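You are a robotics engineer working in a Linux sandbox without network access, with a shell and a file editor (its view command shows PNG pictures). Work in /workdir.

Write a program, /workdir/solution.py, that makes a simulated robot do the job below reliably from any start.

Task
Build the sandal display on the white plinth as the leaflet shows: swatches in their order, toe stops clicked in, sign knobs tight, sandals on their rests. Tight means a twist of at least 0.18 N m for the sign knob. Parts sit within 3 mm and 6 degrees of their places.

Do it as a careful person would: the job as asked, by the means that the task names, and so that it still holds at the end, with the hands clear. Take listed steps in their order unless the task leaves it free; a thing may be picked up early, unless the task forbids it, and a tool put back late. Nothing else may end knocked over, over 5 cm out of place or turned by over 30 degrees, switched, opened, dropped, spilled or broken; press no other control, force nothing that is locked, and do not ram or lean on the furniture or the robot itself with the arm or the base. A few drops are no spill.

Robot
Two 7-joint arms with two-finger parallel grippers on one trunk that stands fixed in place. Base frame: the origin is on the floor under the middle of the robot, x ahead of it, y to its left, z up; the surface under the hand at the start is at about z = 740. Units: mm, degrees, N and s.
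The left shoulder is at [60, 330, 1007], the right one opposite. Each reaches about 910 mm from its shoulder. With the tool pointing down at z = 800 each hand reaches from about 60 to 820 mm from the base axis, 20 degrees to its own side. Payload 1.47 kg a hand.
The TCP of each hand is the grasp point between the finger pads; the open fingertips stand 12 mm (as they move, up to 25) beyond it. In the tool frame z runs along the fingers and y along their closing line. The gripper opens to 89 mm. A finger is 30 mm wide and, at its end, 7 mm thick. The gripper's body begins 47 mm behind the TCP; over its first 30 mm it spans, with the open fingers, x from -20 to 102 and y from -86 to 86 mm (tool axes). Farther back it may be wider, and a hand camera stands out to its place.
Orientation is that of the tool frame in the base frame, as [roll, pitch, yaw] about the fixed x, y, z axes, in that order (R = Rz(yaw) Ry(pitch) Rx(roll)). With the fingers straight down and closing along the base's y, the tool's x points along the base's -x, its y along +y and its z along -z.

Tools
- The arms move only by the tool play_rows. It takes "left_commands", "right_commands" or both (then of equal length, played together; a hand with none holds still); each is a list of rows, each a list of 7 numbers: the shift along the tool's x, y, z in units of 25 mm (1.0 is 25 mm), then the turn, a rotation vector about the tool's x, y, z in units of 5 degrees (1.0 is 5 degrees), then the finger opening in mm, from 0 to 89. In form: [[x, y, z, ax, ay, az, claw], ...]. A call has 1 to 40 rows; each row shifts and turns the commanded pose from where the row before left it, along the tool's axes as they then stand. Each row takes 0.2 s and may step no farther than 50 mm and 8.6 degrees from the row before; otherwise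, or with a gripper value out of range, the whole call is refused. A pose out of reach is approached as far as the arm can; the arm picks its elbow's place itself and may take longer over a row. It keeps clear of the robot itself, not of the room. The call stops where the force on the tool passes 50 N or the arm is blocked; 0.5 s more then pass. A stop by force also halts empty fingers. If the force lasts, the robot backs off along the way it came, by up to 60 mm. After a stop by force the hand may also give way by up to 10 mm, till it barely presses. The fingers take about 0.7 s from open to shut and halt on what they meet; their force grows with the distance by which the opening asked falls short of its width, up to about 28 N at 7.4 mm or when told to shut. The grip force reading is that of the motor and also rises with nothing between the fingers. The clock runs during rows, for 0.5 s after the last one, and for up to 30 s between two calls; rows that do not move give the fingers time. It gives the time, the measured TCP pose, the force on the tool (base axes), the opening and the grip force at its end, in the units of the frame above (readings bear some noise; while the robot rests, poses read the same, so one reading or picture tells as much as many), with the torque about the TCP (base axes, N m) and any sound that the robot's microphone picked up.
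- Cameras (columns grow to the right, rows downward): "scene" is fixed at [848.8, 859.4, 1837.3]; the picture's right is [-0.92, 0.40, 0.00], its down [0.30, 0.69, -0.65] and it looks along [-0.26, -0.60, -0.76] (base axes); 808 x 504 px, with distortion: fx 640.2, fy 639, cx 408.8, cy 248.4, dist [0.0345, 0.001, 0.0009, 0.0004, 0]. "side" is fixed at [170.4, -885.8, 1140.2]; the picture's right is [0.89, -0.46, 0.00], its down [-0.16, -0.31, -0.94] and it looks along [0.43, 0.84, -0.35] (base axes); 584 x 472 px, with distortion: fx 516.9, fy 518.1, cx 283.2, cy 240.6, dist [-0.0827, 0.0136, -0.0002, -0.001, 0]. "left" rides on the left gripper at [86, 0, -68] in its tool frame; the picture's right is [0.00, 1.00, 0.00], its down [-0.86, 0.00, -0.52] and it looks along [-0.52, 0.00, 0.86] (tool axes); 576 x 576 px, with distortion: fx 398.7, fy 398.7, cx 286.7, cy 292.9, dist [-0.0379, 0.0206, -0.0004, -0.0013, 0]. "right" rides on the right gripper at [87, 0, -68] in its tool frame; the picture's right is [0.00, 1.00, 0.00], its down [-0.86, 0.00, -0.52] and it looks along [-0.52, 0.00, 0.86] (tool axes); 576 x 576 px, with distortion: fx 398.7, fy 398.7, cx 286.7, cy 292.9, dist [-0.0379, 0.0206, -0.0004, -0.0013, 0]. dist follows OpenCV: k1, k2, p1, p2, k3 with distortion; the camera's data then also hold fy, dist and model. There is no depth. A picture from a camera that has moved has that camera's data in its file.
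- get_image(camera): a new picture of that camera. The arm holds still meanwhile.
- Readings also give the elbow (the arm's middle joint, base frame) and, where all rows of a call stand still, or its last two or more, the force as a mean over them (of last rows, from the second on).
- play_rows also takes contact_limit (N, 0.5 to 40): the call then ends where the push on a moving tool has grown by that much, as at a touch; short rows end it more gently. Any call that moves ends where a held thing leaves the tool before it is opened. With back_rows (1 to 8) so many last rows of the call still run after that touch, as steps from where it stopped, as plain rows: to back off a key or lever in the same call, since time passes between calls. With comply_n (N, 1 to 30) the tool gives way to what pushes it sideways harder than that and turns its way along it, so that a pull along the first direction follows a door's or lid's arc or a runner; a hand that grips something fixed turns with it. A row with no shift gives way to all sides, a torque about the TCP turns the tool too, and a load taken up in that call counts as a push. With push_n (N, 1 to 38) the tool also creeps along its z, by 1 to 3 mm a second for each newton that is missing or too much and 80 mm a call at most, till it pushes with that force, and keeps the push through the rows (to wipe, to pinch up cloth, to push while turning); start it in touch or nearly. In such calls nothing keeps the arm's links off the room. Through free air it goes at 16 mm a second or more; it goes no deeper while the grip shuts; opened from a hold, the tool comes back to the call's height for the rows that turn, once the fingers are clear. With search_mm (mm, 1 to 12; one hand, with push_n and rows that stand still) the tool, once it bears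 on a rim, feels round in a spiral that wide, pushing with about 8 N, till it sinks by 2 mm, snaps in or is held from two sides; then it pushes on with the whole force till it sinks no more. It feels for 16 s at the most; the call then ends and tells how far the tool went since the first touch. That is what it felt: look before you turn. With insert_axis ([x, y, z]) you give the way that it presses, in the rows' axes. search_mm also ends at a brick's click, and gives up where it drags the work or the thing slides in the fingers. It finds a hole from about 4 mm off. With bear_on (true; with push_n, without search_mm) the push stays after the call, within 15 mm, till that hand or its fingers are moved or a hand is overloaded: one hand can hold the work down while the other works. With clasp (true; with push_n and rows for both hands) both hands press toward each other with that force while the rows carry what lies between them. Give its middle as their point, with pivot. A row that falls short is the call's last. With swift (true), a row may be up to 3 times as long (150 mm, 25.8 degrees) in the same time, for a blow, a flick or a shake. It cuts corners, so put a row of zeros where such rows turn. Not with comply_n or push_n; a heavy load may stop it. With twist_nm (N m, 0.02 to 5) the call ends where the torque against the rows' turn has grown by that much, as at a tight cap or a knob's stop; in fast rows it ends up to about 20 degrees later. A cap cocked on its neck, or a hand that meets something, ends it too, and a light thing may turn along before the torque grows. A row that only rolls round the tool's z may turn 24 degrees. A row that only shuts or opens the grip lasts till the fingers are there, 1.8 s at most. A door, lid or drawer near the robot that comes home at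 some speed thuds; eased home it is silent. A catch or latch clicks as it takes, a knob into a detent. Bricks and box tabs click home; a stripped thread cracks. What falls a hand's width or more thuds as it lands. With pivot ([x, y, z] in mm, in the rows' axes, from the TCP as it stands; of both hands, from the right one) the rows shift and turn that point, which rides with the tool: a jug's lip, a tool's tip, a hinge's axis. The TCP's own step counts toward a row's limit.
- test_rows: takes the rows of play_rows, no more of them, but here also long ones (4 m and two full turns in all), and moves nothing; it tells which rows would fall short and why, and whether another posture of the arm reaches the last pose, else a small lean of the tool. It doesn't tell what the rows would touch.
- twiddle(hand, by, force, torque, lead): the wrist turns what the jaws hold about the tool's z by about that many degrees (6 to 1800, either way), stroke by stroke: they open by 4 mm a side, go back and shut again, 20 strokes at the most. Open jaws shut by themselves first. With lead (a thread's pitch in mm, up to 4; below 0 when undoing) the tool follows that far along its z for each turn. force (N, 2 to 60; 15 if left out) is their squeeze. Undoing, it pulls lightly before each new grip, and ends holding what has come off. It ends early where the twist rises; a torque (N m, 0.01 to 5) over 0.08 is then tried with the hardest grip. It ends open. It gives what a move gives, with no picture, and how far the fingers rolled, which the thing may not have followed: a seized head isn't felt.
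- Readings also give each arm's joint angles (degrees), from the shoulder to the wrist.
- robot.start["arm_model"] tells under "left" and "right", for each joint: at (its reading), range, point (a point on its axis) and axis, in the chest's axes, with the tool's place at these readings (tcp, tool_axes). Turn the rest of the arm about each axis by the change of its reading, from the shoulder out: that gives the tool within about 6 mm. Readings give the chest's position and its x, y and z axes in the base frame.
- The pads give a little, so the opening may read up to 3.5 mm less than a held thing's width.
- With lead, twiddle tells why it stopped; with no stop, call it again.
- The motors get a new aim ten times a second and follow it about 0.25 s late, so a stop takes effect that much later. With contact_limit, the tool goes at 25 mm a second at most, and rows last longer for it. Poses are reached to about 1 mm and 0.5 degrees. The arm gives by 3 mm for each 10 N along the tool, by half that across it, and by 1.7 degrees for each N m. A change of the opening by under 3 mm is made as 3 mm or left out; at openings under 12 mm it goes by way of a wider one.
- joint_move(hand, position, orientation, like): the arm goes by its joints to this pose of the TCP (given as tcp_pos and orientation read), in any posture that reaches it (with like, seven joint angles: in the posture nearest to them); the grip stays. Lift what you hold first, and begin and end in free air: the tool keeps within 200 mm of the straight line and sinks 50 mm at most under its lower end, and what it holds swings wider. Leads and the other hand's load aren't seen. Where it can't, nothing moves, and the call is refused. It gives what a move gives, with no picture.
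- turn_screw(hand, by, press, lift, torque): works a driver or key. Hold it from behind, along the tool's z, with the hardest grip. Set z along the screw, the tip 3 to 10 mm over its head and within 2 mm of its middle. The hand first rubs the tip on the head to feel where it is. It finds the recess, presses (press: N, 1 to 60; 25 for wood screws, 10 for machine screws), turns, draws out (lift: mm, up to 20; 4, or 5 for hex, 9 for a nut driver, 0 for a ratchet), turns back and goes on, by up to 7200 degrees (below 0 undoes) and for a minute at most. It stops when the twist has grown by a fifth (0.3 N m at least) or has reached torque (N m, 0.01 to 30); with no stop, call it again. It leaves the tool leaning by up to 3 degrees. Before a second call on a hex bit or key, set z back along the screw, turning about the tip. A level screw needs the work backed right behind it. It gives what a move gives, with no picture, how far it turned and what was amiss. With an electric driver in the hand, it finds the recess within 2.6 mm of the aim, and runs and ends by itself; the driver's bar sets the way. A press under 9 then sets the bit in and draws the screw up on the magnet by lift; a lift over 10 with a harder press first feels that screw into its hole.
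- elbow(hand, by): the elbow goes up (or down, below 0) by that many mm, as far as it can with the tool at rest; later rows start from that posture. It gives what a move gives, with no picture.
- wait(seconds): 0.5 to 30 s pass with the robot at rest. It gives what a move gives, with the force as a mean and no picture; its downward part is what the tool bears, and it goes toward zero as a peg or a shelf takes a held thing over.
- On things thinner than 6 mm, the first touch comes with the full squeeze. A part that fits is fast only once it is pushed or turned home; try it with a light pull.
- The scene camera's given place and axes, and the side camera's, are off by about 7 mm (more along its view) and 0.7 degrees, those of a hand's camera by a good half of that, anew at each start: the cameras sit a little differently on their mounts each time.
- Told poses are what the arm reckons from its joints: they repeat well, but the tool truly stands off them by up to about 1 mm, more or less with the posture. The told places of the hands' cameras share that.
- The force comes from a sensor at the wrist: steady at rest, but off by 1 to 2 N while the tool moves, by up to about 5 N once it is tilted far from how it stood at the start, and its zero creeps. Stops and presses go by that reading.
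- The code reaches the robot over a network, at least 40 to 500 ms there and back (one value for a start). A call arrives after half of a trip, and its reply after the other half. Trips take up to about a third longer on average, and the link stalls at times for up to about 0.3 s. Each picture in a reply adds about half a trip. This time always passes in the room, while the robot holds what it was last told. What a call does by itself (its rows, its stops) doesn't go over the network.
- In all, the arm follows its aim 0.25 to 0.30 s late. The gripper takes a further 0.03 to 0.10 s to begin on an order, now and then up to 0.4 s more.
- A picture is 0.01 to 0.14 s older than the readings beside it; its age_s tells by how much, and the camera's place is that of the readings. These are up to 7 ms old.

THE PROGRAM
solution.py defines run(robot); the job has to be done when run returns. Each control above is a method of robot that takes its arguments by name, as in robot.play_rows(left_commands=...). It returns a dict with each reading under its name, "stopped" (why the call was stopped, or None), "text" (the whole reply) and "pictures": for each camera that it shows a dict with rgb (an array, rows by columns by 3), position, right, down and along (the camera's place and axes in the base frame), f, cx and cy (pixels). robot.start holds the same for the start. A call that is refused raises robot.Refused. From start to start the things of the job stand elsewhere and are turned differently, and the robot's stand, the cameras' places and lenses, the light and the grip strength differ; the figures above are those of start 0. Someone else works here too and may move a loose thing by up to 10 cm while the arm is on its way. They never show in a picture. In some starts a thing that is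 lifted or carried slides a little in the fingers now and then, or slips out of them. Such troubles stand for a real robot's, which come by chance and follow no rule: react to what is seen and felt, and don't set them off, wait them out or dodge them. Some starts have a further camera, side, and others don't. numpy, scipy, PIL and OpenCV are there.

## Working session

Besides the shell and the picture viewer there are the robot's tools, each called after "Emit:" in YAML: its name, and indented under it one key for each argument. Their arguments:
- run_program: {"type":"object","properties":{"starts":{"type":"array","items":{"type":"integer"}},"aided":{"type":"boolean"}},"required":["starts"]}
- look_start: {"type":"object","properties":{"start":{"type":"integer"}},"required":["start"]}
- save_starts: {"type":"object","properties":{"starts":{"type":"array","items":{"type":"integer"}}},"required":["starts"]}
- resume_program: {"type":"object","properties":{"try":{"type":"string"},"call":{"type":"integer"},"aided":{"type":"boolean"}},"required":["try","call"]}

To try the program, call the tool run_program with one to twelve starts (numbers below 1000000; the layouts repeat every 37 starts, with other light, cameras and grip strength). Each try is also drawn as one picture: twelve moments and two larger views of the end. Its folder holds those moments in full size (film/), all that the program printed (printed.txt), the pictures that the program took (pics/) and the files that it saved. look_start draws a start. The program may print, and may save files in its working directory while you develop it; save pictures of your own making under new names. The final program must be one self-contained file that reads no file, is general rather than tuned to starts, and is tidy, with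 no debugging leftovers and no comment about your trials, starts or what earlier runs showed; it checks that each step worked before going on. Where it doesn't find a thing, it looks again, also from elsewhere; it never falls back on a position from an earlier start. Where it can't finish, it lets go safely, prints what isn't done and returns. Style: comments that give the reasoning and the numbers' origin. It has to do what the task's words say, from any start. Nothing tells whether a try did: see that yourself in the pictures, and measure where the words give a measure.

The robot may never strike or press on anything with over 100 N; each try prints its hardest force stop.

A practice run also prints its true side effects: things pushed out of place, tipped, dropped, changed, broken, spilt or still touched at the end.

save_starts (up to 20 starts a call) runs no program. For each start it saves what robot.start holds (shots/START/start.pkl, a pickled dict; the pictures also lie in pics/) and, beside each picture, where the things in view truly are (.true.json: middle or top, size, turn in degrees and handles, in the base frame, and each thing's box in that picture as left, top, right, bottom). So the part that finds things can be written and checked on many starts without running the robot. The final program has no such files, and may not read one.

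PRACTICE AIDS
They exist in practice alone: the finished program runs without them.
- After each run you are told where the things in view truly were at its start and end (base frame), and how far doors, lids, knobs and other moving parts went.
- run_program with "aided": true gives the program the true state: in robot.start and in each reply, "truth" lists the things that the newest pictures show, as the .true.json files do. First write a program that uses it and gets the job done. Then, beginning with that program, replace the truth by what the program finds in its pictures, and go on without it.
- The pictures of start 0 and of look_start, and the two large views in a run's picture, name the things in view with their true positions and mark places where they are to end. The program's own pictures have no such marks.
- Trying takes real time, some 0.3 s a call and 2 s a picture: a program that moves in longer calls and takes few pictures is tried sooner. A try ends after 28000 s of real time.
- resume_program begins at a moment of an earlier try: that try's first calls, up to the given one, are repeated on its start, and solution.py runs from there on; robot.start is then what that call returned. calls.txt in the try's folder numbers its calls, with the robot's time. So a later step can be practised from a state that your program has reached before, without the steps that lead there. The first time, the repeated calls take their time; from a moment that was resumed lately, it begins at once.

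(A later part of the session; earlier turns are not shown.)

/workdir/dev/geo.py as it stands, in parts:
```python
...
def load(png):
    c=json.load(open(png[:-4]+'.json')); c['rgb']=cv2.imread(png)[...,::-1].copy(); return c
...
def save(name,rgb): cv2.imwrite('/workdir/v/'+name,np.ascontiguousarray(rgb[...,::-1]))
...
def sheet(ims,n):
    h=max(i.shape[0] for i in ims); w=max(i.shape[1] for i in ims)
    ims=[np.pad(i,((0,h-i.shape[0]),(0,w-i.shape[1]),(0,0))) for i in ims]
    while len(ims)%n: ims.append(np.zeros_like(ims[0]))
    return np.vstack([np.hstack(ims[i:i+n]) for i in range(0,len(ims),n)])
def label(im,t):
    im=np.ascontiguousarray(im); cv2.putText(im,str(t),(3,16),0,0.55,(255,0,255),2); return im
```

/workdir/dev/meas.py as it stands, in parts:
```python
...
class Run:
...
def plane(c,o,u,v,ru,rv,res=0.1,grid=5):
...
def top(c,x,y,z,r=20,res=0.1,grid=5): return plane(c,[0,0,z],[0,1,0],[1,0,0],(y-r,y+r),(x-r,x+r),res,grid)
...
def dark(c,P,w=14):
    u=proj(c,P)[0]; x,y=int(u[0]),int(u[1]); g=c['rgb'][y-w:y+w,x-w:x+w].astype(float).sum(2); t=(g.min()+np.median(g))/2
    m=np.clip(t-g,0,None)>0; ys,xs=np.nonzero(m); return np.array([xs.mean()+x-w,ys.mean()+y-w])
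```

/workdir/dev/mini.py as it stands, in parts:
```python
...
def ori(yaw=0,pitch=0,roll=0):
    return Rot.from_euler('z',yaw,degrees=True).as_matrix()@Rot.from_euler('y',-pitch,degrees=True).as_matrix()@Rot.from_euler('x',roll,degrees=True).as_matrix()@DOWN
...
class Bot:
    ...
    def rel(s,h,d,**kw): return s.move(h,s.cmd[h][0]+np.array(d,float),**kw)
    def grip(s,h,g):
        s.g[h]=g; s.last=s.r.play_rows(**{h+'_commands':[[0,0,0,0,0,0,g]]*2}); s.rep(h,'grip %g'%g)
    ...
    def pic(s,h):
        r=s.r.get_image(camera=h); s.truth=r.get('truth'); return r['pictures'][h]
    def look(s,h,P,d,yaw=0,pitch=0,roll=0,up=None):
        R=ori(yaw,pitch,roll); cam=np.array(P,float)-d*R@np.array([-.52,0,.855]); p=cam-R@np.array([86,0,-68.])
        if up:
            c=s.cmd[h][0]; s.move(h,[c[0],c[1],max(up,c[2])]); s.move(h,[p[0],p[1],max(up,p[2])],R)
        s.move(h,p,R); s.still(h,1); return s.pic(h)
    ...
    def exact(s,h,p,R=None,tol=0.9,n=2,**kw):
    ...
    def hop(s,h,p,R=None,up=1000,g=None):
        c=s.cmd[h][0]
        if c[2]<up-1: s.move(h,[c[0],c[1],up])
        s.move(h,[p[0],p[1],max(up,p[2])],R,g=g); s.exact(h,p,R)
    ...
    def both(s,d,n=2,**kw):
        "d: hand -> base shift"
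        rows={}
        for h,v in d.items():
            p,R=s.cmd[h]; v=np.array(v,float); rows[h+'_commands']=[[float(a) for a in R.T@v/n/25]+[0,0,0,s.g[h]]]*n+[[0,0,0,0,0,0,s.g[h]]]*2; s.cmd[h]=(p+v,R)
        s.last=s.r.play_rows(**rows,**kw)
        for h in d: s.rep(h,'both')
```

Emit:
resume_program:
  try: "011_start0"
  call: 147
  aided: true

```text
start 0: the program ran to its end; ended at 229 s after 15 calls; force stops 0; side effects: display rest short is still touched; display stop short is still touched; picture: runs/012_start0/film.png
truly, at the start (base frame, mm): yellow leather swatch middle [748.0, -318.0, 756.0], turned -67.0 degrees; black leather swatch middle [697.0, -458.0, 756.0], turned -175.0 degrees; green leather swatch middle [729.0, -259.0, 761.0], turned 122.0 degrees; red leather swatch middle [661.0, -412.0, 761.0], turned -15.0 degrees; blue leather swatch middle [680.0, -236.0, 761.0], turned 175.0 degrees; ticket holder middle [380.0, -443.0, 762.0], turned -142.0 degrees; display ticket middle [403.0, 402.0, 773.0], turned -90.0 degrees; short post middle [565.0, 405.0, 787.0], turned 90.0 degrees; shoe rest middle [514.0, 320.0, 781.0], turned -180.0 degrees; sign pole middle [620.0, 405.0, 853.0], turned 90.0 degrees; chalk two-strap sandal middle [515.0, 216.0, 774.0], turned -180.0 degrees; long post middle [565.0, -415.0, 802.0], turned 90.0 degrees; shoe rest middle [514.0, -330.0, 781.0], turned -180.0 degrees; sign pole middle [620.0, -415.0, 853.0], turned 90.0 degrees; chalk two-strap sandal middle [515.0, -225.0, 774.0], turned -180.0 degrees; display sign middle [703.0, 300.0, 777.0], turned -90.0 degrees
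truly, at the end (base frame, mm): yellow leather swatch middle [749.0, -318.0, 756.0], turned -66.0 degrees; black leather swatch middle [697.0, -458.0, 756.0], turned -174.0 degrees; green leather swatch middle [729.0, -259.0, 761.0], turned 122.0 degrees; red leather swatch middle [661.0, -412.0, 761.0], turned -15.0 degrees; blue leather swatch middle [680.0, -236.0, 761.0], turned 175.0 degrees; ticket holder middle [380.0, -443.0, 762.0], turned -142.0 degrees; display ticket middle [403.0, 402.0, 773.0], turned -90.0 degrees; short post middle [545.0, 45.0, 801.0], turned 93.0 degrees; shoe rest middle [526.0, 44.0, 840.0], turned -176.0 degrees; sign pole middle [620.0, 405.0, 853.0], turned 90.0 degrees; chalk two-strap sandal middle [515.0, 216.0, 774.0], turned -180.0 degrees; long post middle [544.0, -54.0, 817.0], turned 90.0 degrees; shoe rest middle [521.0, -54.0, 869.0], turned -180.0 degrees; sign pole middle [620.0, -415.0, 853.0], turned 90.0 degrees; chalk two-strap sandal middle [516.0, -225.0, 774.0], turned -180.0 degrees; display sign middle [703.0, 300.0, 777.0], turned -90.0 degrees
, 14.8] T [0.03, 0.18, 0.0] w 12.7 t 217.3  
r both at [620.9, 37.1, 890.4] [-179.5, 36.0, -134.4] F [-3.1, -2.1, 20.5] T [-0.07, 0.07, 0.07] w 0.0 t 217.3  
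   rest ([525.0, 44.0, 839.0], -178.0, 2, [811.0, 867.0]) []
l both at [418.0, 40.9, 856.0] [-179.7, 0.2, 179.9] F [-3.1, -0.7, 17.8] T [0.02, 0.21, 0.01] w 12.7 t 218.8  
r both at [620.6, 37.6, 890.3] [-179.4, 36.3, -134.3] F [-3.7, -2.6, 24.5] T [-0.1, 0.07, 0.09] w 0.0 t 218.8  
   rest ([525.0, 44.0, 839.0], -177.0, 2, [811.0, 867.0]) []
l both at [417.7, 40.1, 855.9] [-179.6, 0.2, 179.8] F [-4.1, -0.9, 20.7] T [0.02, 0.25, 0.01] w 12.7 t 220.2  
r both at [620.3, 38.5, 890.3] [-179.3, 36.4, -134.2] F [-4.4, -3.4, 28.1] T [-0.13, 0.06, 0.1] w 0.0 t 220.2  
   rest ([525.0, 45.0, 839.0], -177.0, 2, [811.0, 867.0]) []
l both at [419.1, 40.0, 854.7] [-179.6, 0.4, 179.8] F [-3.0, -1.2, 21.4] T [0.0, 0.19, 0.01] w 12.7 t 221.8  
r both at [620.6, 38.4, 889.5] [-179.3, 36.6, -134.2] F [-4.1, -3.3, 30.4] T [-0.13, 0.06, 0.09] w 0.0 t 221.8  
   rest ([525.0, 44.0, 839.0], -177.0, 2, [812.0, 866.0]) []
l both at [419.6, 39.5, 854.7] [-179.5, 0.4, 179.8] F [-3.0, -1.2, 23.2] T [0.01, 0.24, 0.01] w 12.7 t 223.3  
r both at [620.8, 38.8, 888.6] [-179.3, 36.8, -134.1] F [-4.1, -3.8, 33.3] T [-0.16, 0.06, 0.12] w 0.0 t 223.3  
   rest ([525.0, 44.0, 839.0], -177.0, 1, [814.0, 865.0]) []
l both at [420.5, 39.2, 853.6] [-179.5, 0.4, 179.9] F [-2.3, -1.2, 24.4] T [0.03, 0.22, 0.01] w 12.7 t 224.7  
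r both at [621.0, 38.7, 887.7] [-179.2, 36.9, -134.1] F [-3.6, -3.4, 35.0] T [-0.13, 0.03, 0.11] w 0.0 t 224.7  
   rest ([525.0, 44.0, 840.0], -177.0, 1, [815.0, 864.0]) []
l both at [420.6, 39.3, 852.9] [-179.3, 0.6, 179.9] F [-1.4, -1.8, 25.4] T [0.0, 0.18, 0.01] w 12.7 t 226.2  
r both at [621.2, 39.1, 887.2] [-179.0, 37.2, -134.0] F [-3.2, -3.8, 38.0] T [-0.14, -0.01, 0.05] w 0.0 t 226.2  
   rest ([525.0, 44.0, 840.0], -177.0, 0, [816.0, 863.0]) []
l both at [421.0, 39.0, 852.1] [-179.4, 0.7, -180.0] F [-0.9, -1.2, 26.5] T [0.04, 0.14, 0.04] w 12.7 t 227.6  
r both at [621.7, 39.1, 886.7] [-178.9, 37.3, -133.9] F [-3.4, -4.1, 40.8] T [-0.15, -0.03, 0.08] w 0.0 t 227.6  
   rest ([526.0, 44.0, 840.0], -176.0, 0, [815.0, 864.0]) []
l both at [421.1, 38.5, 852.1] [-179.4, 0.8, -180.0] F [-1.9, -1.1, 30.2] T [0.05, 0.12, 0.07] w 12.7 t 229.1  
r both at [621.7, 39.6, 886.5] [-178.9, 37.5, -133.8] F [-4.2, -5.0, 44.7] T [-0.19, -0.01, 0.12] w 0.0 t 229.1  
   rest ([526.0, 44.0, 840.0], -176.0, 0, [815.0, 864.0]) []
```

```bash
cd /workdir; cut -c1-200 runs/012_start0/printed.txt | head -50
```

```text
l both at [417.9, 43.8, 857.0] [-179.9, 0.0, 180.0] F [-0.9, -0.2, 3.4] T [0.02, 0.04, 0.0] w 12.7 t 211.4  
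r both at [620.7, 35.4, 890.5] [-179.8, 35.3, -134.8] F [0.0, -0.3, 5.7] T [-0.02, 0.07, 0.0] w 0.0 t 211.4  
   rest ([525.0, 45.0, 839.0], -179.0, 2, [812.0, 867.0]) []
l both at [418.2, 43.2, 856.9] [-179.9, 0.0, 180.0] F [-1.8, -0.2, 6.3] T [0.03, 0.1, 0.0] w 12.7 t 212.9  
r both at [620.7, 35.2, 890.3] [-179.7, 35.5, -134.7] F [-0.9, -0.6, 9.6] T [-0.03, 0.07, 0.01] w 0.0 t 212.9  
   rest ([525.0, 44.0, 839.0], -179.0, 2, [812.0, 867.0]) []
l both at [418.1, 42.9, 856.5] [-179.8, 0.1, 180.0] F [-1.9, -0.5, 9.6] T [0.03, 0.11, 0.0] w 12.7 t 214.4  
r both at [620.6, 36.2, 890.6] [-179.6, 35.7, -134.6] F [-1.7, -1.4, 13.8] T [-0.04, 0.07, 0.05] w 0.0 t 214.4  
   rest ([525.0, 45.0, 839.0], -179.0, 2, [812.0, 867.0]) []
l both at [417.8, 42.3, 856.6] [-179.8, 0.1, 180.0] F [-2.4, -0.5, 12.1] T [0.02, 0.16, 0.0] w 12.7 t 215.8  
r both at [620.5, 36.2, 890.5] [-179.6, 35.9, -134.5] F [-1.7, -1.6, 17.2] T [-0.06, 0.05, 0.05] w 0.0 t 215.8  
   rest ([525.0, 44.0, 839.0], -178.0, 2, [812.0, 867.0]) []
l both at [418.2, 41.4, 856.2] [-179.7, 0.1, 179.9] F [-3.5, -0.6, 14.8] T [0.03, 0.18, 0.0] w 12.7 t 217.3  
r both at [620.9, 37.1, 890.4] [-179.5, 36.0, -134.4] F [-3.1, -2.1, 20.5] T [-0.07, 0.07, 0.07] w 0.0 t 217.3  
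   rest ([525.0, 44.0, 839.0], -178.0, 2, [811.0, 867.0]) []
l both at [418.0, 40.9, 856.0] [-179.7, 0.2, 179.9] F [-3.1, -0.7, 17.8] T [0.02, 0.21, 0.01] w 12.7 t 218.8  
r both at [620.6, 37.6, 890.3] [-179.4, 36.3, -134.3] F [-3.7, -2.6, 24.5] T [-0.1, 0.07, 0.09] w 0.0 t 218.8  
   rest ([525.0, 44.0, 839.0], -177.0, 2, [811.0, 867.0]) []
l both at [417.7, 40.1, 855.9] [-179.6, 0.2, 179.8] F [-4.1, -0.9, 20.7] T [0.02, 0.25, 0.01] w 12.7 t 220.2  
r both at [620.3, 38.5, 890.3] [-179.3, 36.4, -134.2] F [-4.4, -3.4, 28.1] T [-0.13, 0.06, 0.1] w 0.0 t 220.2  
   rest ([525.0, 45.0, 839.0], -177.0, 2, [811.0, 867.0]) []
l both at [419.1, 40.0, 854.7] [-179.6, 0.4, 179.8] F [-3.0, -1.2, 21.4] T [0.0, 0.19, 0.01] w 12.7 t 221.8  
r both at [620.6, 38.4, 889.5] [-179.3, 36.6, -134.2] F [-4.1, -3.3, 30.4] T [-0.13, 0.06, 0.09] w 0.0 t 221.8  
   rest ([525.0, 44.0, 839.0], -177.0, 2, [812.0, 866.0]) []
l both at [419.6, 39.5, 854.7] [-179.5, 0.4, 179.8] F [-3.0, -1.2, 23.2] T [0.01, 0.24, 0.01] w 12.7 t 223.3  
r both at [620.8, 38.8, 888.6] [-179.3, 36.8, -134.1] F [-4.1, -3.8, 33.3] T [-0.16, 0.06, 0.12] w 0.0 t 223.3  
   rest ([525.0, 44.0, 839.0], -177.0, 1, [814.0, 865.0]) []
l both at [420.5, 39.2, 853.6] [-179.5, 0.4, 179.9] F [-2.3, -1.2, 24.4] T [0.03, 0.22, 0.01] w 12.7 t 224.7  
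r both at [621.0, 38.7, 887.7] [-179.2, 36.9, -134.1] F [-3.6, -3.4, 35.0] T [-0.13, 0.03, 0.11] w 0.0 t 224.7  
   rest ([525.0, 44.0, 840.0], -177.0, 1, [815.0, 864.0]) []
l both at [420.6, 39.3, 852.9] [-179.3, 0.6, 179.9] F [-1.4, -1.8, 25.4] T [0.0, 0.18, 0.01] w 12.7 t 226.2  
r both at [621.2, 39.1, 887.2] [-179.0, 37.2, -134.0] F [-3.2, -3.8, 38.0] T [-0.14, -0.01, 0.05] w 0.0 t 226.2  
   rest ([525.0, 44.0, 840.0], -177.0, 0, [816.0, 863.0]) []
l both at [421.0, 39.0, 852.1] [-179.4, 0.7, -180.0] F [-0.9, -1.2, 26.5] T [0.04, 0.14, 0.04] w 12.7 t 227.6  
r both at [621.7, 39.1, 886.7] [-178.9, 37.3, -133.9] F [-3.4, -4.1, 40.8] T [-0.15, -0.03, 0.08] w 0.0 t 227.6  
   rest ([526.0, 44.0, 840.0], -176.0, 0, [815.0, 864.0]) []
l both at [421.1, 38.5, 852.1] [-179.4, 0.8, -180.0] F [-1.9, -1.1, 30.2] T [0.05, 0.12, 0.07] w 12.7 t 229.1  
r both at [621.7, 39.6, 886.5] [-178.9, 37.5, -133.8] F [-4.2, -5.0, 44.7] T [-0.19, -0.01, 0.12] w 0.0 t 229.1  
   rest ([526.0, 44.0, 840.0], -176.0, 0, [815.0, 864.0]) []
```

```bash
cd /workdir/dev; ls ../runs/012_start0/pics | grep png; python3 -c "
from meas import *
r=Run('012','005')
fs=sorted(glob.glob(r.R+'/pics/*_left.png'))
c=r(int(fs[-1].split('/')[-1][:3])); b=plane(c,[421,0,0],[0,-1,0],[0,0,1],(-65,-12),(790,870),0.1)
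save('a.png',sheet([b,c['rgb']],3))
"
```

```text
175_right.png
191_left.png
192_side.png
```

View /workdir/v/a.png

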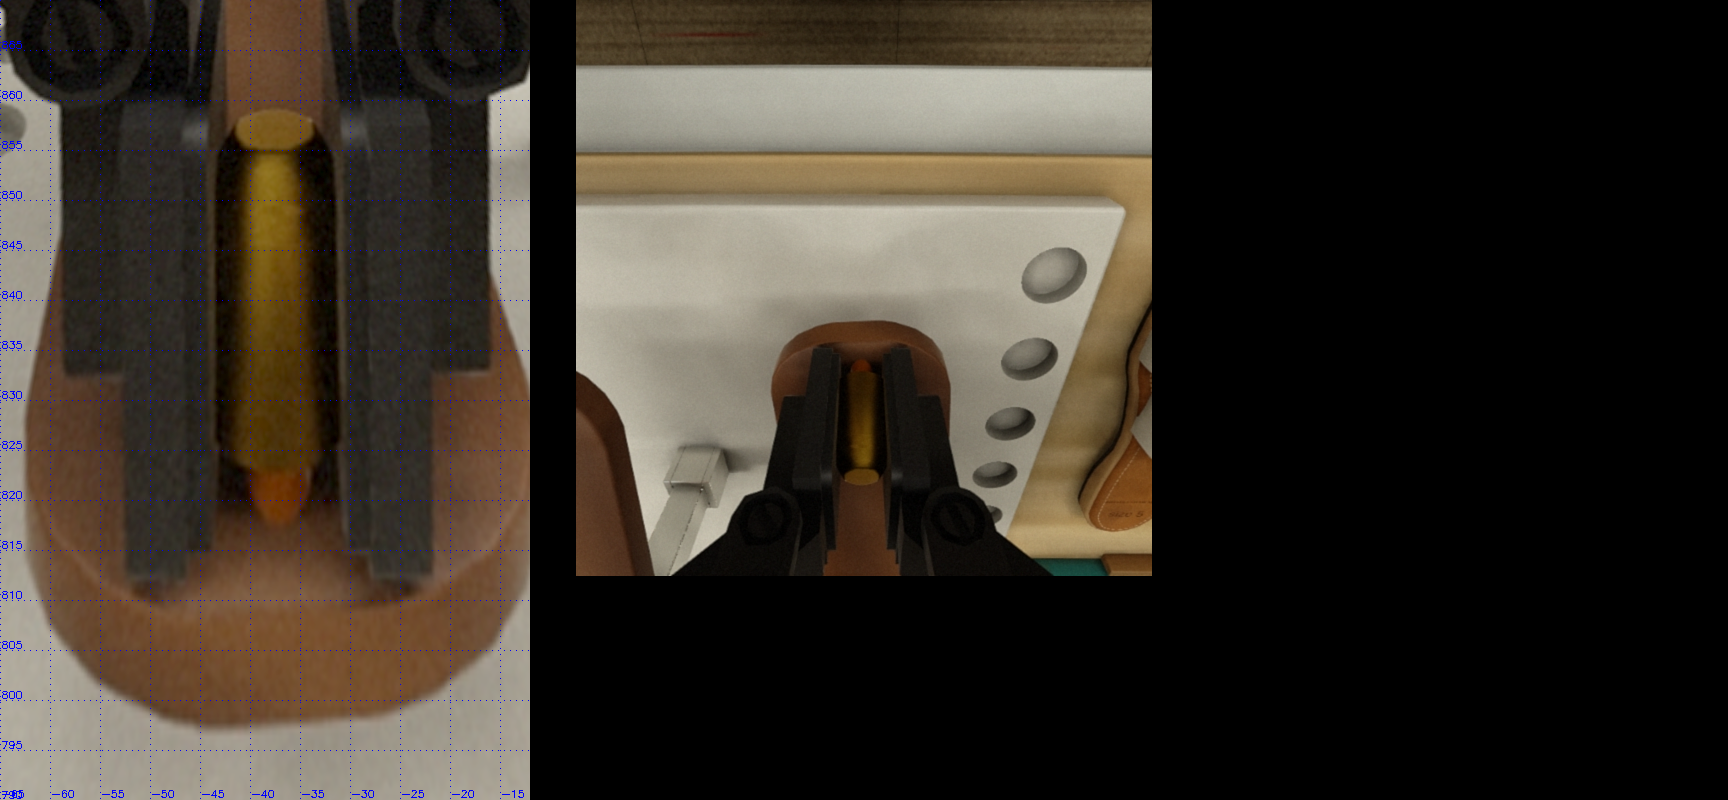

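```bash
cd /workdir; cat > dev/exp.py <<'EOF'
def run(robot):
    b=Bot(robot); b.g={'left':89,'right':89}
    b.hop('left',[400,430,1050],ori(),1000)
    h='right'; P=[416.7,-53,846]
    b.look(h,P,150,0,-31,up=1000)
    b.look(h,P,150,0,-41)
    b.look(h,P,150,0,-21)
    b.look(h,P,150,0,-11)
    b.look(h,[440,-53,850],200,50,20,up=1000)
    b.look(h,[440,-80,850],200,60,50)
    b.hop(h,[400,-430,1050],ori(),1000)
    h='left'
    b.hop('right',[400,-530,1050],ori(),1000)
    b.look(h,[450,72,830],170,-60,52,up=1000)
    b.look(h,[450,72,830],190,-88,54)
EOF
cat dev/mini.py dev/exp.py > solution.py
```

```text
(no output)
```

Emit:
resume_program:
  try: "009_start0"
  call: 113
  aided: true

```text
start 0: the program ran to its end; ended at 216 s after 42 calls; force stops 0; side effects: none; picture: runs/013_start0/film.png
truly, at the start (base frame, mm): yellow leather swatch middle [748.0, -318.0, 756.0], turned -67.0 degrees; black leather swatch middle [697.0, -458.0, 756.0], turned -175.0 degrees; green leather swatch middle [729.0, -259.0, 761.0], turned 122.0 degrees; red leather swatch middle [661.0, -412.0, 761.0], turned -15.0 degrees; blue leather swatch middle [680.0, -236.0, 761.0], turned 175.0 degrees; ticket holder middle [380.0, -443.0, 762.0], turned -142.0 degrees; display ticket middle [403.0, 402.0, 773.0], turned -90.0 degrees; short post middle [565.0, 405.0, 787.0], turned 90.0 degrees; shoe rest middle [514.0, 320.0, 781.0], turned -180.0 degrees; sign pole middle [620.0, 405.0, 853.0], turned 90.0 degrees; chalk two-strap sandal middle [515.0, 216.0, 774.0], turned -180.0 degrees; long post middle [565.0, -415.0, 802.0], turned 90.0 degrees; shoe rest middle [514.0, -330.0, 781.0], turned -180.0 degrees; sign pole middle [620.0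, -415.0, 853.0], turned 90.0 degrees; chalk two-strap sandal middle [515.0, -225.0, 774.0], turned -180.0 degrees; display sign middle [703.0, 300.0, 777.0], turned -90.0 degrees
truly, at the end (base frame, mm): yellow leather swatch middle [749.0, -318.0, 756.0], turned -66.0 degrees; black leather swatch middle [697.0, -458.0, 756.0], turned -174.0 degrees; green leather swatch middle [729.0, -259.0, 761.0], turned 122.0 degrees; red leather swatch middle [661.0, -412.0, 761.0], turned -15.0 degrees; blue leather swatch middle [680.0, -236.0, 761.0], turned 175.0 degrees; ticket holder middle [380.0, -443.0, 762.0], turned -142.0 degrees; display ticket middle [403.0, 402.0, 773.0], turned -90.0 degrees; short post middle [544.0, 45.0, 802.0], turned 90.0 degrees; shoe rest middle [522.0, 45.0, 839.0], turned -180.0 degrees; sign pole middle [620.0, 405.0, 853.0], turned 90.0 degrees; chalk two-strap sandal middle [515.0, 216.0, 774.0], turned -180.0 degrees; long post middle [544.0, -55.0, 817.0], turned 90.0 degrees; shoe rest middle [521.0, -54.0, 869.0], turned -180.0 degrees; sign pole middle [620.0, -415.0, 853.0], turned 90.0 degrees; chalk two-strap sandal middle [515.0, -225.0, 774.0], turned -180.0 degrees; display sign middle [703.0, 300.0, 777.0], turned -90.0 degrees
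r to [ 394.8 -158.4  902.4] at [396.9, -155.4, 902.4] [-179.6, 48.7, -120.4] F [-0.2, -0.1, 0.2] T [0.06, 0.05, -0.05] w 88.4 t 195.0  ['right hand out of reach, approached as far as the arm can: row 4 (row 4: joint 7 at its end (1 is at the shoulder); short by 4.0 mm and 1.0 degrees)']
```

```bash
cd /workdir/dev; python3 -c "
from geo import *
fs=sorted(glob.glob('../runs/013_start0/pics/*.png'))
ims=[label(load(f)['rgb'][::-1,::-1],f.split('/')[-1][:5]) for f in fs[-8:]]
save('a.png',sheet(ims,4))
"
```

```text
(no output)
```

View /workdir/v/a.png

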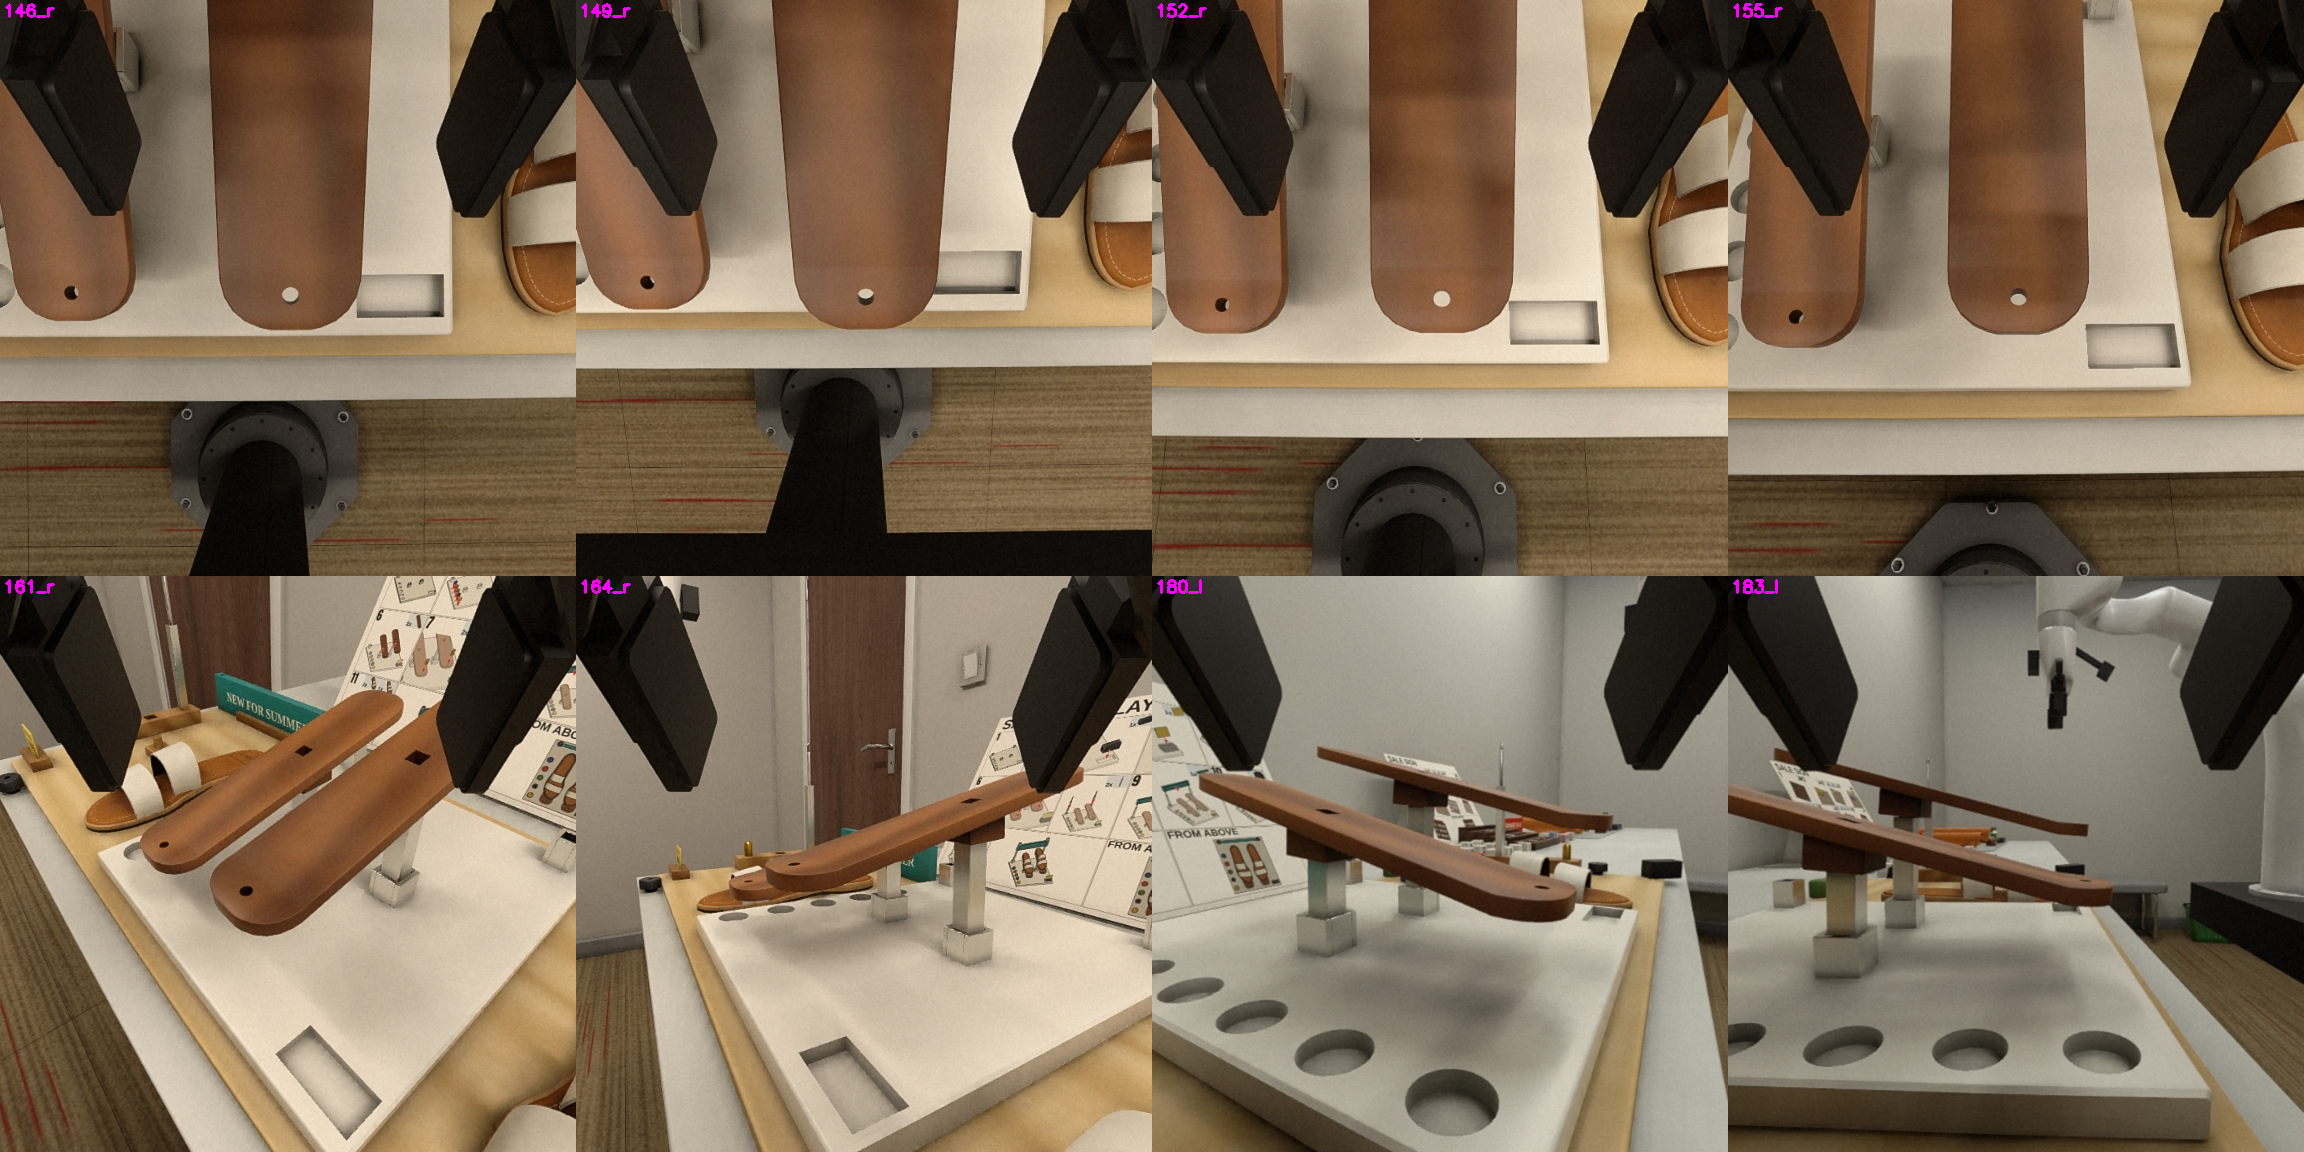

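```bash
cd /workdir/dev; python3 -c "
from meas import *
r=Run('013','005')
print(tri([(r(161),dark(r(161),[416.7,-53,846],9)),(r(164),dark(r(164),[416.7,-53,846],7))]))
a=[top(r(n),417,-53,846.4,8,0.04,2) for n in (149,146,152,155)]
c=r(183); b=plane(c,[0,72,0],[1,0,0],[0,0,1],(395,660),(780,885),0.165,10)
save('a.png',sheet([np.hstack(a),b],1))
"
```

```text
[415.54721021 -53.53821464 845.64333925]
```

View /workdir/v/a.png

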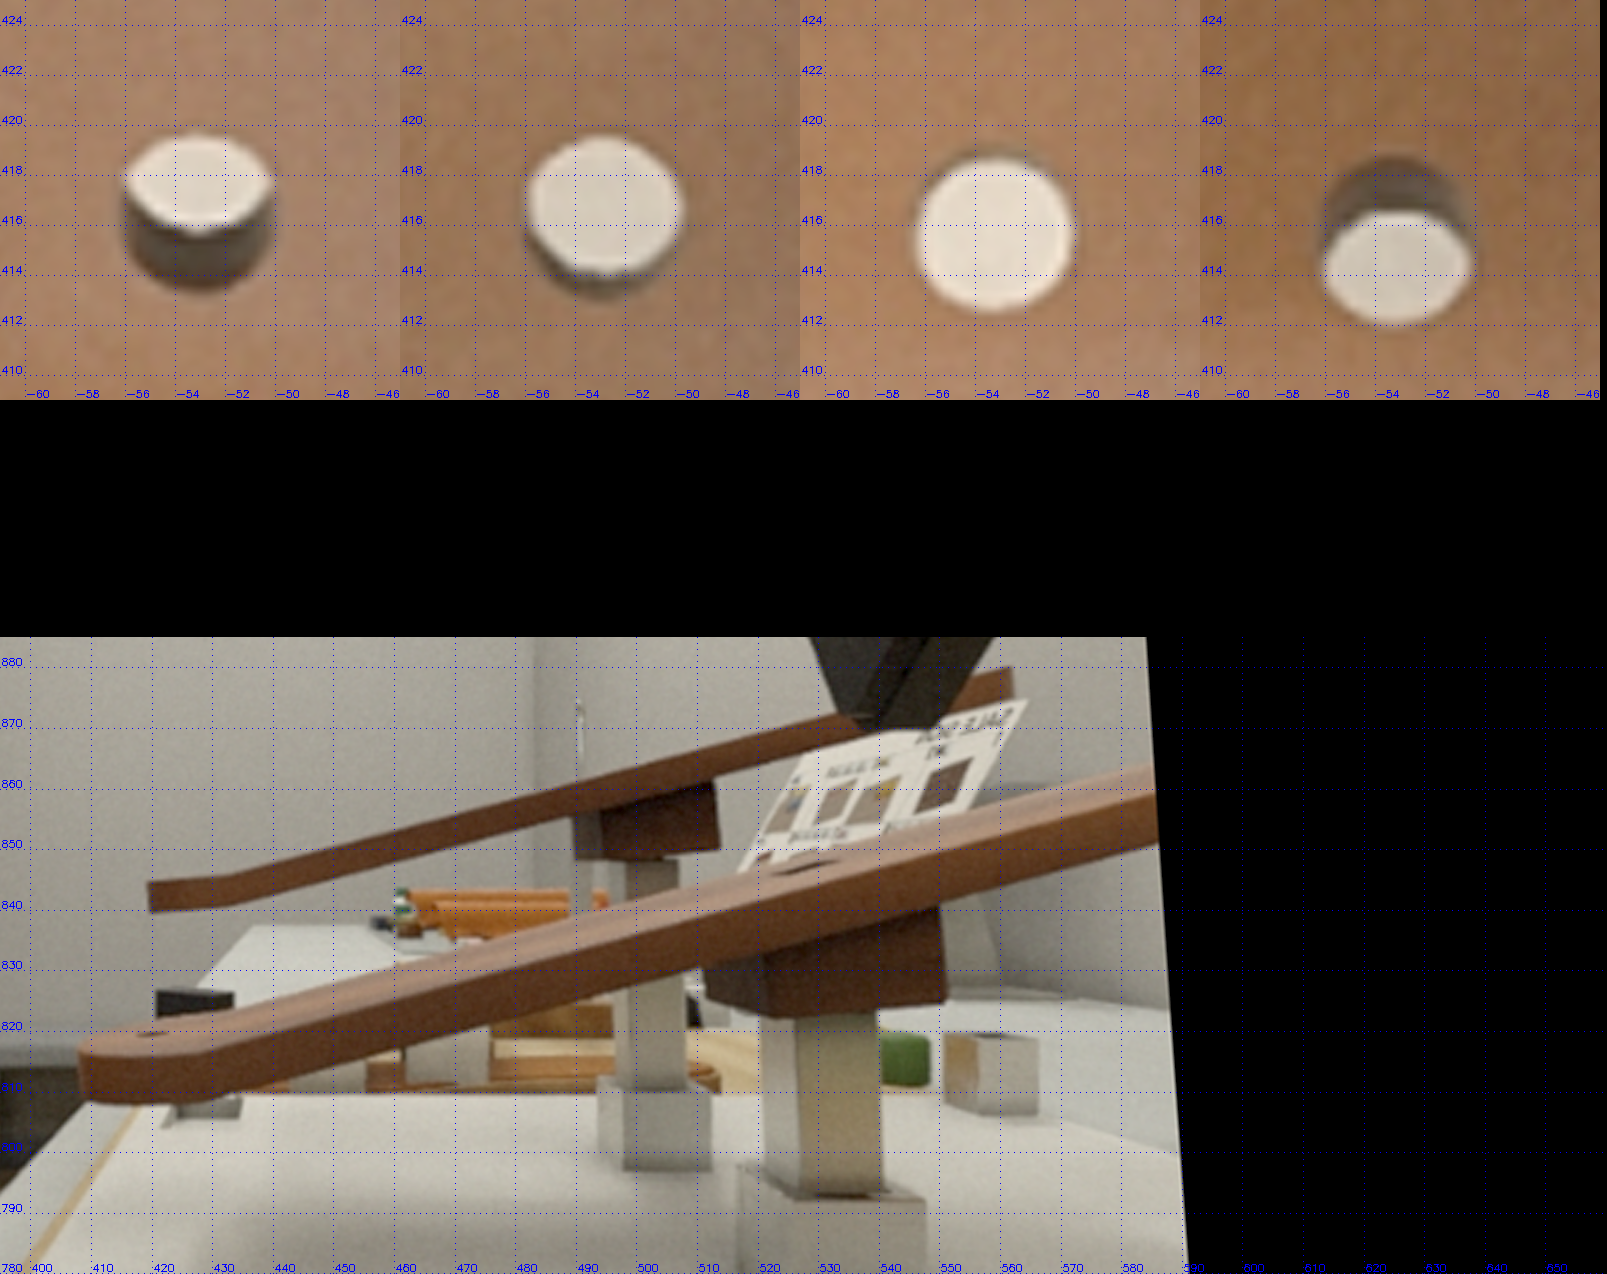

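```bash
cd /workdir/dev; python3 -c "
from meas import *
r=Run('005')
rows=[]
for z in (795,769):
    rows.append(np.hstack([top(r(n),511,405,z,12,0.08,5) for n in (50,56,68,74,80)]))
rows.append(np.hstack([top(r(n),511,-415,795,12,0.08,5) for n in (147,153,164,170,176)]))
save('a.png',np.vstack(rows))
"
```

```text
(no output)
```

View /workdir/v/a.png

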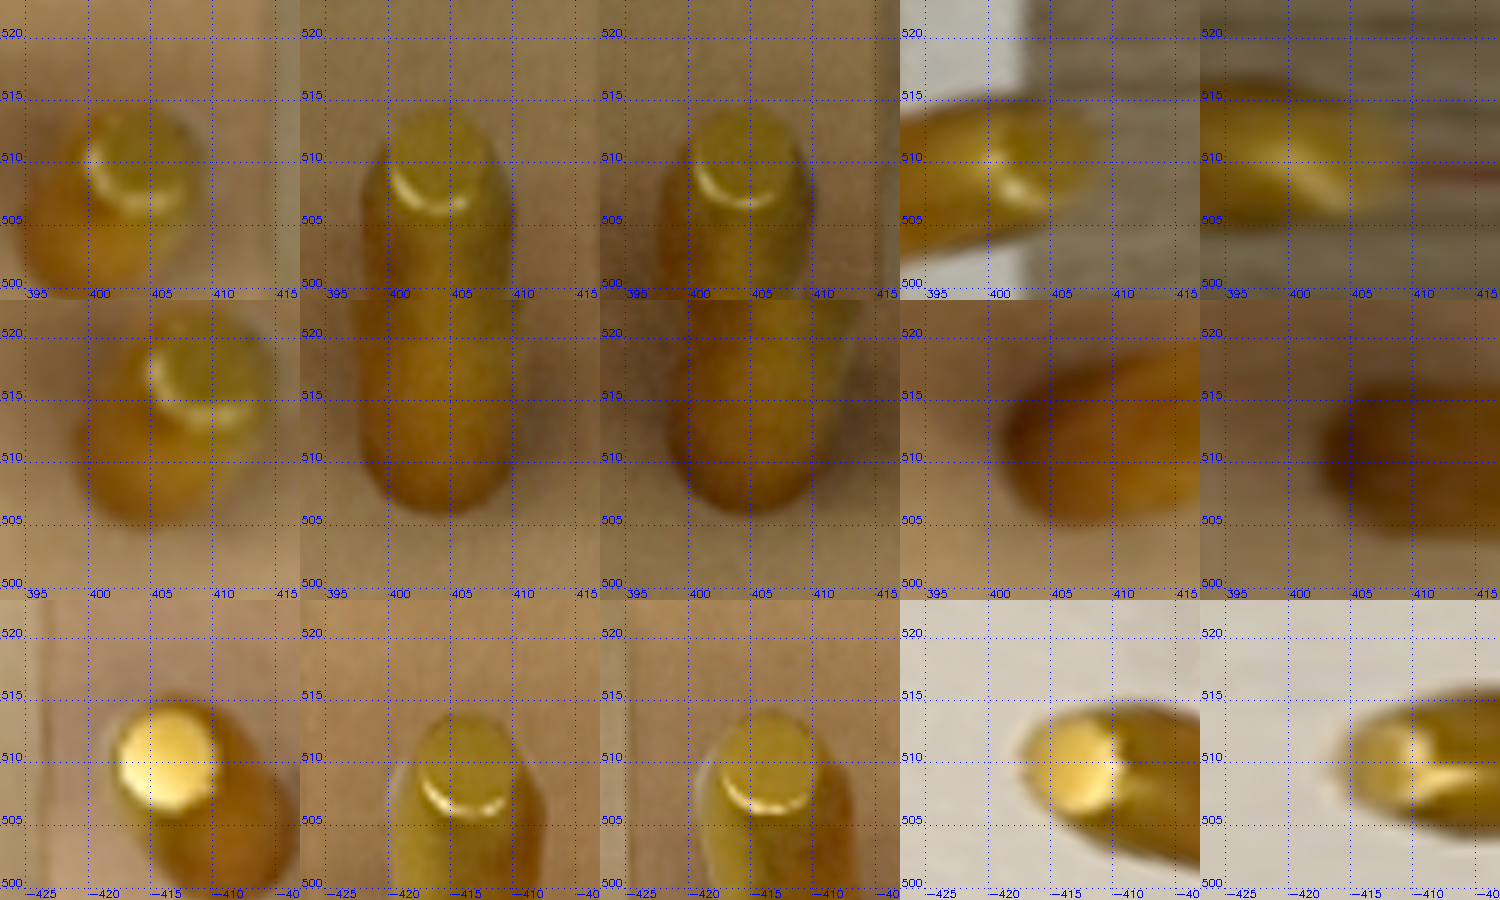

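```bash
cd /workdir; cat > dev/exp.py <<'EOF'
def run(robot):
    b=Bot(robot); b.g={'left':75,'right':75}
    h,o='right','left'
    def tl():
        t=[x for x in b.last['truth'] if 'rest' in x['name'] and x['centre'][1]<0]; print('   rest',t and (t[0]['centre'],t[0]['yaw'],t[0]['tilt'],t[0]['foot_top_z']), [l for l in b.last['text'].split('\n') if 'ound' in l or 'click' in l])
    b.hop(o,[400,430,1050],ori(),1000)
    b.hop(h,[510,-414.5,840],ori(0,0),1000,g=36); b.exact(h,[510,-414.5,803],step=10); b.grip(h,0); b.rel(h,[0,0,40],step=10)
    b.look(o,[416,-53,850],260,-60,45,up=1000)
    R=ori(0,6); ax=R[:,2]; P=np.array([416.2,-53.3,844.1])
    b.hop(h,P-ax*44,R,1000); b.pic(h); b.pic(o)
    for i in range(12):
        b.both({h:ax*2.5}); tl()
        if i%2: b.pic(o)
        if 'click' in b.last['text'] or b.last['stopped']: break
    b.pic(h); b.pic(o)
EOF
cat dev/mini.py dev/exp.py > solution.py
```

```text
(no output)
```

Emit:
resume_program:
  try: "009_start0"
  call: 113
  aided: true

```text
start 0: the program ran to its end; ended at 217 s after 43 calls; force stops 0; side effects: display stop long is still touched; picture: runs/014_start0/film.png
truly, at the start (base frame, mm): yellow leather swatch middle [748.0, -318.0, 756.0], turned -67.0 degrees; black leather swatch middle [697.0, -458.0, 756.0], turned -175.0 degrees; green leather swatch middle [729.0, -259.0, 761.0], turned 122.0 degrees; red leather swatch middle [661.0, -412.0, 761.0], turned -15.0 degrees; blue leather swatch middle [680.0, -236.0, 761.0], turned 175.0 degrees; ticket holder middle [380.0, -443.0, 762.0], turned -142.0 degrees; display ticket middle [403.0, 402.0, 773.0], turned -90.0 degrees; short post middle [565.0, 405.0, 787.0], turned 90.0 degrees; shoe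 rest middle [514.0, 320.0, 781.0], turned -180.0 degrees; sign pole middle [620.0, 405.0, 853.0], turned 90.0 degrees; chalk two-strap sandal middle [515.0, 216.0, 774.0], turned -180.0 degrees; long post middle [565.0, -415.0, 802.0], turned 90.0 degrees; shoe rest middle [514.0, -330.0, 781.0], turned -180.0 degrees; sign pole middle [620.0, -415.0, 853.0], turned 90.0 degrees; chalk two-strap sandal middle [515.0, -225.0, 774.0], turned -180.0 degrees; display sign middle [703.0, 300.0, 777.0], turned -90.0 degrees
truly, at the end (base frame, mm): yellow leather swatch middle [749.0, -318.0, 756.0], turned -66.0 degrees; black leather swatch middle [697.0, -458.0, 756.0], turned -174.0 degrees; green leather swatch middle [729.0, -259.0, 761.0], turned 122.0 degrees; red leather swatch middle [661.0, -412.0, 761.0], turned -15.0 degrees; blue leather swatch middle [680.0, -236.0, 761.0], turned 175.0 degrees; ticket holder middle [380.0, -443.0, 762.0], turned -142.0 degrees; display ticket middle [403.0, 402.0, 773.0], turned -90.0 degrees; short post middle [544.0, 45.0, 802.0], turned 90.0 degrees; shoe rest middle [522.0, 45.0, 839.0], turned -180.0 degrees; sign pole middle [620.0, 405.0, 853.0], turned 90.0 degrees; chalk two-strap sandal middle [515.0, 216.0, 774.0], turned -180.0 degrees; long post middle [542.0, -54.0, 817.0], turned 89.0 degrees; shoe rest middle [517.0, -52.0, 867.0], turned 180.0 degrees; sign pole middle [620.0, -415.0, 853.0], turned 90.0 degrees; chalk two-strap sandal middle [516.0, -225.0, 774.0], turned -180.0 degrees; display sign middle [703.0, 300.0, 777.0], turned -90.0 degrees
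r grip 0 at [509.7, -414.3, 803.4] [-179.8, 0.1, 179.8] F [-0.1, 0.0, 0.1] T [0.01, 0.0, 0.01] w 12.7 t 183.0  
r both at [411.6, -53.1, 885.5] [-179.9, 5.9, 179.9] F [0.2, 0.1, -0.2] T [0.0, 0.03, 0.0] w 12.7 t 199.2  
   rest ([521.0, -54.0, 869.0], -180.0, 5, [835.0, 903.0]) []
r both at [411.8, -53.1, 883.2] [-179.9, 5.9, 179.9] F [-0.1, 0.0, 0.1] T [0.01, 0.01, 0.01] w 12.7 t 200.6  
   rest ([521.0, -54.0, 869.0], 180.0, 5, [834.0, 903.0]) []
r both at [411.9, -53.2, 880.8] [-179.9, 5.9, 179.9] F [0.0, 0.1, 0.0] T [-0.01, 0.0, 0.02] w 12.7 t 202.3  
   rest ([521.0, -54.0, 869.0], 180.0, 5, [835.0, 903.0]) []
r both at [412.7, -52.9, 878.5] [-179.9, 5.9, 179.9] F [-0.4, 0.0, 0.2] T [0.01, 0.01, 0.0] w 12.7 t 203.8  
   rest ([521.0, -54.0, 869.0], 179.0, 5, [835.0, 903.0]) []
r both at [412.5, -52.9, 875.8] [-179.9, 5.9, 179.9] F [-0.9, -0.2, 1.1] T [0.01, 0.03, 0.0] w 12.7 t 205.4  
   rest ([520.0, -54.0, 868.0], 180.0, 6, [832.0, 905.0]) []
r both at [412.8, -52.8, 874.2] [-179.9, 5.8, -180.0] F [-2.6, 0.0, 1.7] T [-0.01, 0.04, 0.0] w 12.7 t 206.8  
   rest ([520.0, -54.0, 868.0], 180.0, 7, [830.0, 906.0]) []
r both at [413.0, -52.9, 871.4] [-179.9, 5.9, -180.0] F [-3.2, -0.6, 2.6] T [-0.02, 0.05, 0.0] w 12.7 t 208.5  
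   rest ([520.0, -53.0, 868.0], 180.0, 8, [827.0, 909.0]) []
r both at [412.9, -53.0, 869.6] [-179.9, 5.8, -180.0] F [-4.3, -1.0, 4.0] T [0.01, 0.09, 0.01] w 12.7 t 210.0  
   rest ([519.0, -53.0, 868.0], 180.0, 9, [825.0, 911.0]) []
r both at [412.9, -51.8, 867.3] [-179.9, 5.7, 179.9] F [-5.5, -1.5, 5.6] T [-0.04, 0.09, 0.01] w 12.7 t 211.6  
   rest ([519.0, -53.0, 867.0], 179.0, 10, [822.0, 912.0]) []
r both at [412.9, -51.8, 865.7] [-179.8, 5.7, -180.0] F [-6.7, -1.8, 7.2] T [-0.02, 0.17, 0.02] w 12.7 t 213.1  
   rest ([518.0, -53.0, 867.0], 180.0, 11, [821.0, 914.0]) []
r both at [412.6, -51.6, 864.1] [-179.8, 5.7, -179.9] F [-7.2, -2.1, 9.1] T [-0.03, 0.16, 0.01] w 12.7 t 214.7  
   rest ([518.0, -53.0, 867.0], 180.0, 12, [819.0, 915.0]) []
r both at [412.8, -51.6, 862.2] [-179.8, 5.6, -180.0] F [-9.1, -2.6, 11.3] T [-0.05, 0.19, 0.0] w 12.7 t 216.1  
   rest ([517.0, -52.0, 867.0], 180.0, 13, [817.0, 916.0]) []
```

```bash
cd /workdir/dev; cut -c1-170 ../runs/014_start0/printed.txt | head -16; python3 -c "
from geo import *
fs=sorted(glob.glob('../runs/014_start0/pics/*_left.png'))
ims=[label(cv2.resize(load(f)['rgb'][::-1,::-1][180:360,200:380],None,fx=2.5,fy=2.5,interpolation=cv2.INTER_CUBIC),f.split('/')[-1][:5]) for f in fs[-8:]]
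save('a.png',sheet(ims,4))
"
```

```text
r grip 0 at [509.7, -414.3, 803.4] [-179.8, 0.1, 179.8] F [-0.1, 0.0, 0.1] T [0.01, 0.0, 0.01] w 12.7 t 183.0  
r both at [411.6, -53.1, 885.5] [-179.9, 5.9, 179.9] F [0.2, 0.1, -0.2] T [0.0, 0.03, 0.0] w 12.7 t 199.2  
   rest ([521.0, -54.0, 869.0], -180.0, 5, [835.0, 903.0]) []
r both at [411.8, -53.1, 883.2] [-179.9, 5.9, 179.9] F [-0.1, 0.0, 0.1] T [0.01, 0.01, 0.01] w 12.7 t 200.6  
   rest ([521.0, -54.0, 869.0], 180.0, 5, [834.0, 903.0]) []
r both at [411.9, -53.2, 880.8] [-179.9, 5.9, 179.9] F [0.0, 0.1, 0.0] T [-0.01, 0.0, 0.02] w 12.7 t 202.3  
   rest ([521.0, -54.0, 869.0], 180.0, 5, [835.0, 903.0]) []
r both at [412.7, -52.9, 878.5] [-179.9, 5.9, 179.9] F [-0.4, 0.0, 0.2] T [0.01, 0.01, 0.0] w 12.7 t 203.8  
   rest ([521.0, -54.0, 869.0], 179.0, 5, [835.0, 903.0]) []
r both at [412.5, -52.9, 875.8] [-179.9, 5.9, 179.9] F [-0.9, -0.2, 1.1] T [0.01, 0.03, 0.0] w 12.7 t 205.4  
   rest ([520.0, -54.0, 868.0], 180.0, 6, [832.0, 905.0]) []
r both at [412.8, -52.8, 874.2] [-179.9, 5.8, -180.0] F [-2.6, 0.0, 1.7] T [-0.01, 0.04, 0.0] w 12.7 t 206.8  
   rest ([520.0, -54.0, 868.0], 180.0, 7, [830.0, 906.0]) []
r both at [413.0, -52.9, 871.4] [-179.9, 5.9, -180.0] F [-3.2, -0.6, 2.6] T [-0.02, 0.05, 0.0] w 12.7 t 208.5  
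   rest ([520.0, -53.0, 868.0], 180.0, 8, [827.0, 909.0]) []
r both at [412.9, -53.0, 869.6] [-179.9, 5.8, -180.0] F [-4.3, -1.0, 4.0] T [0.01, 0.09, 0.01] w 12.7 t 210.0  
```

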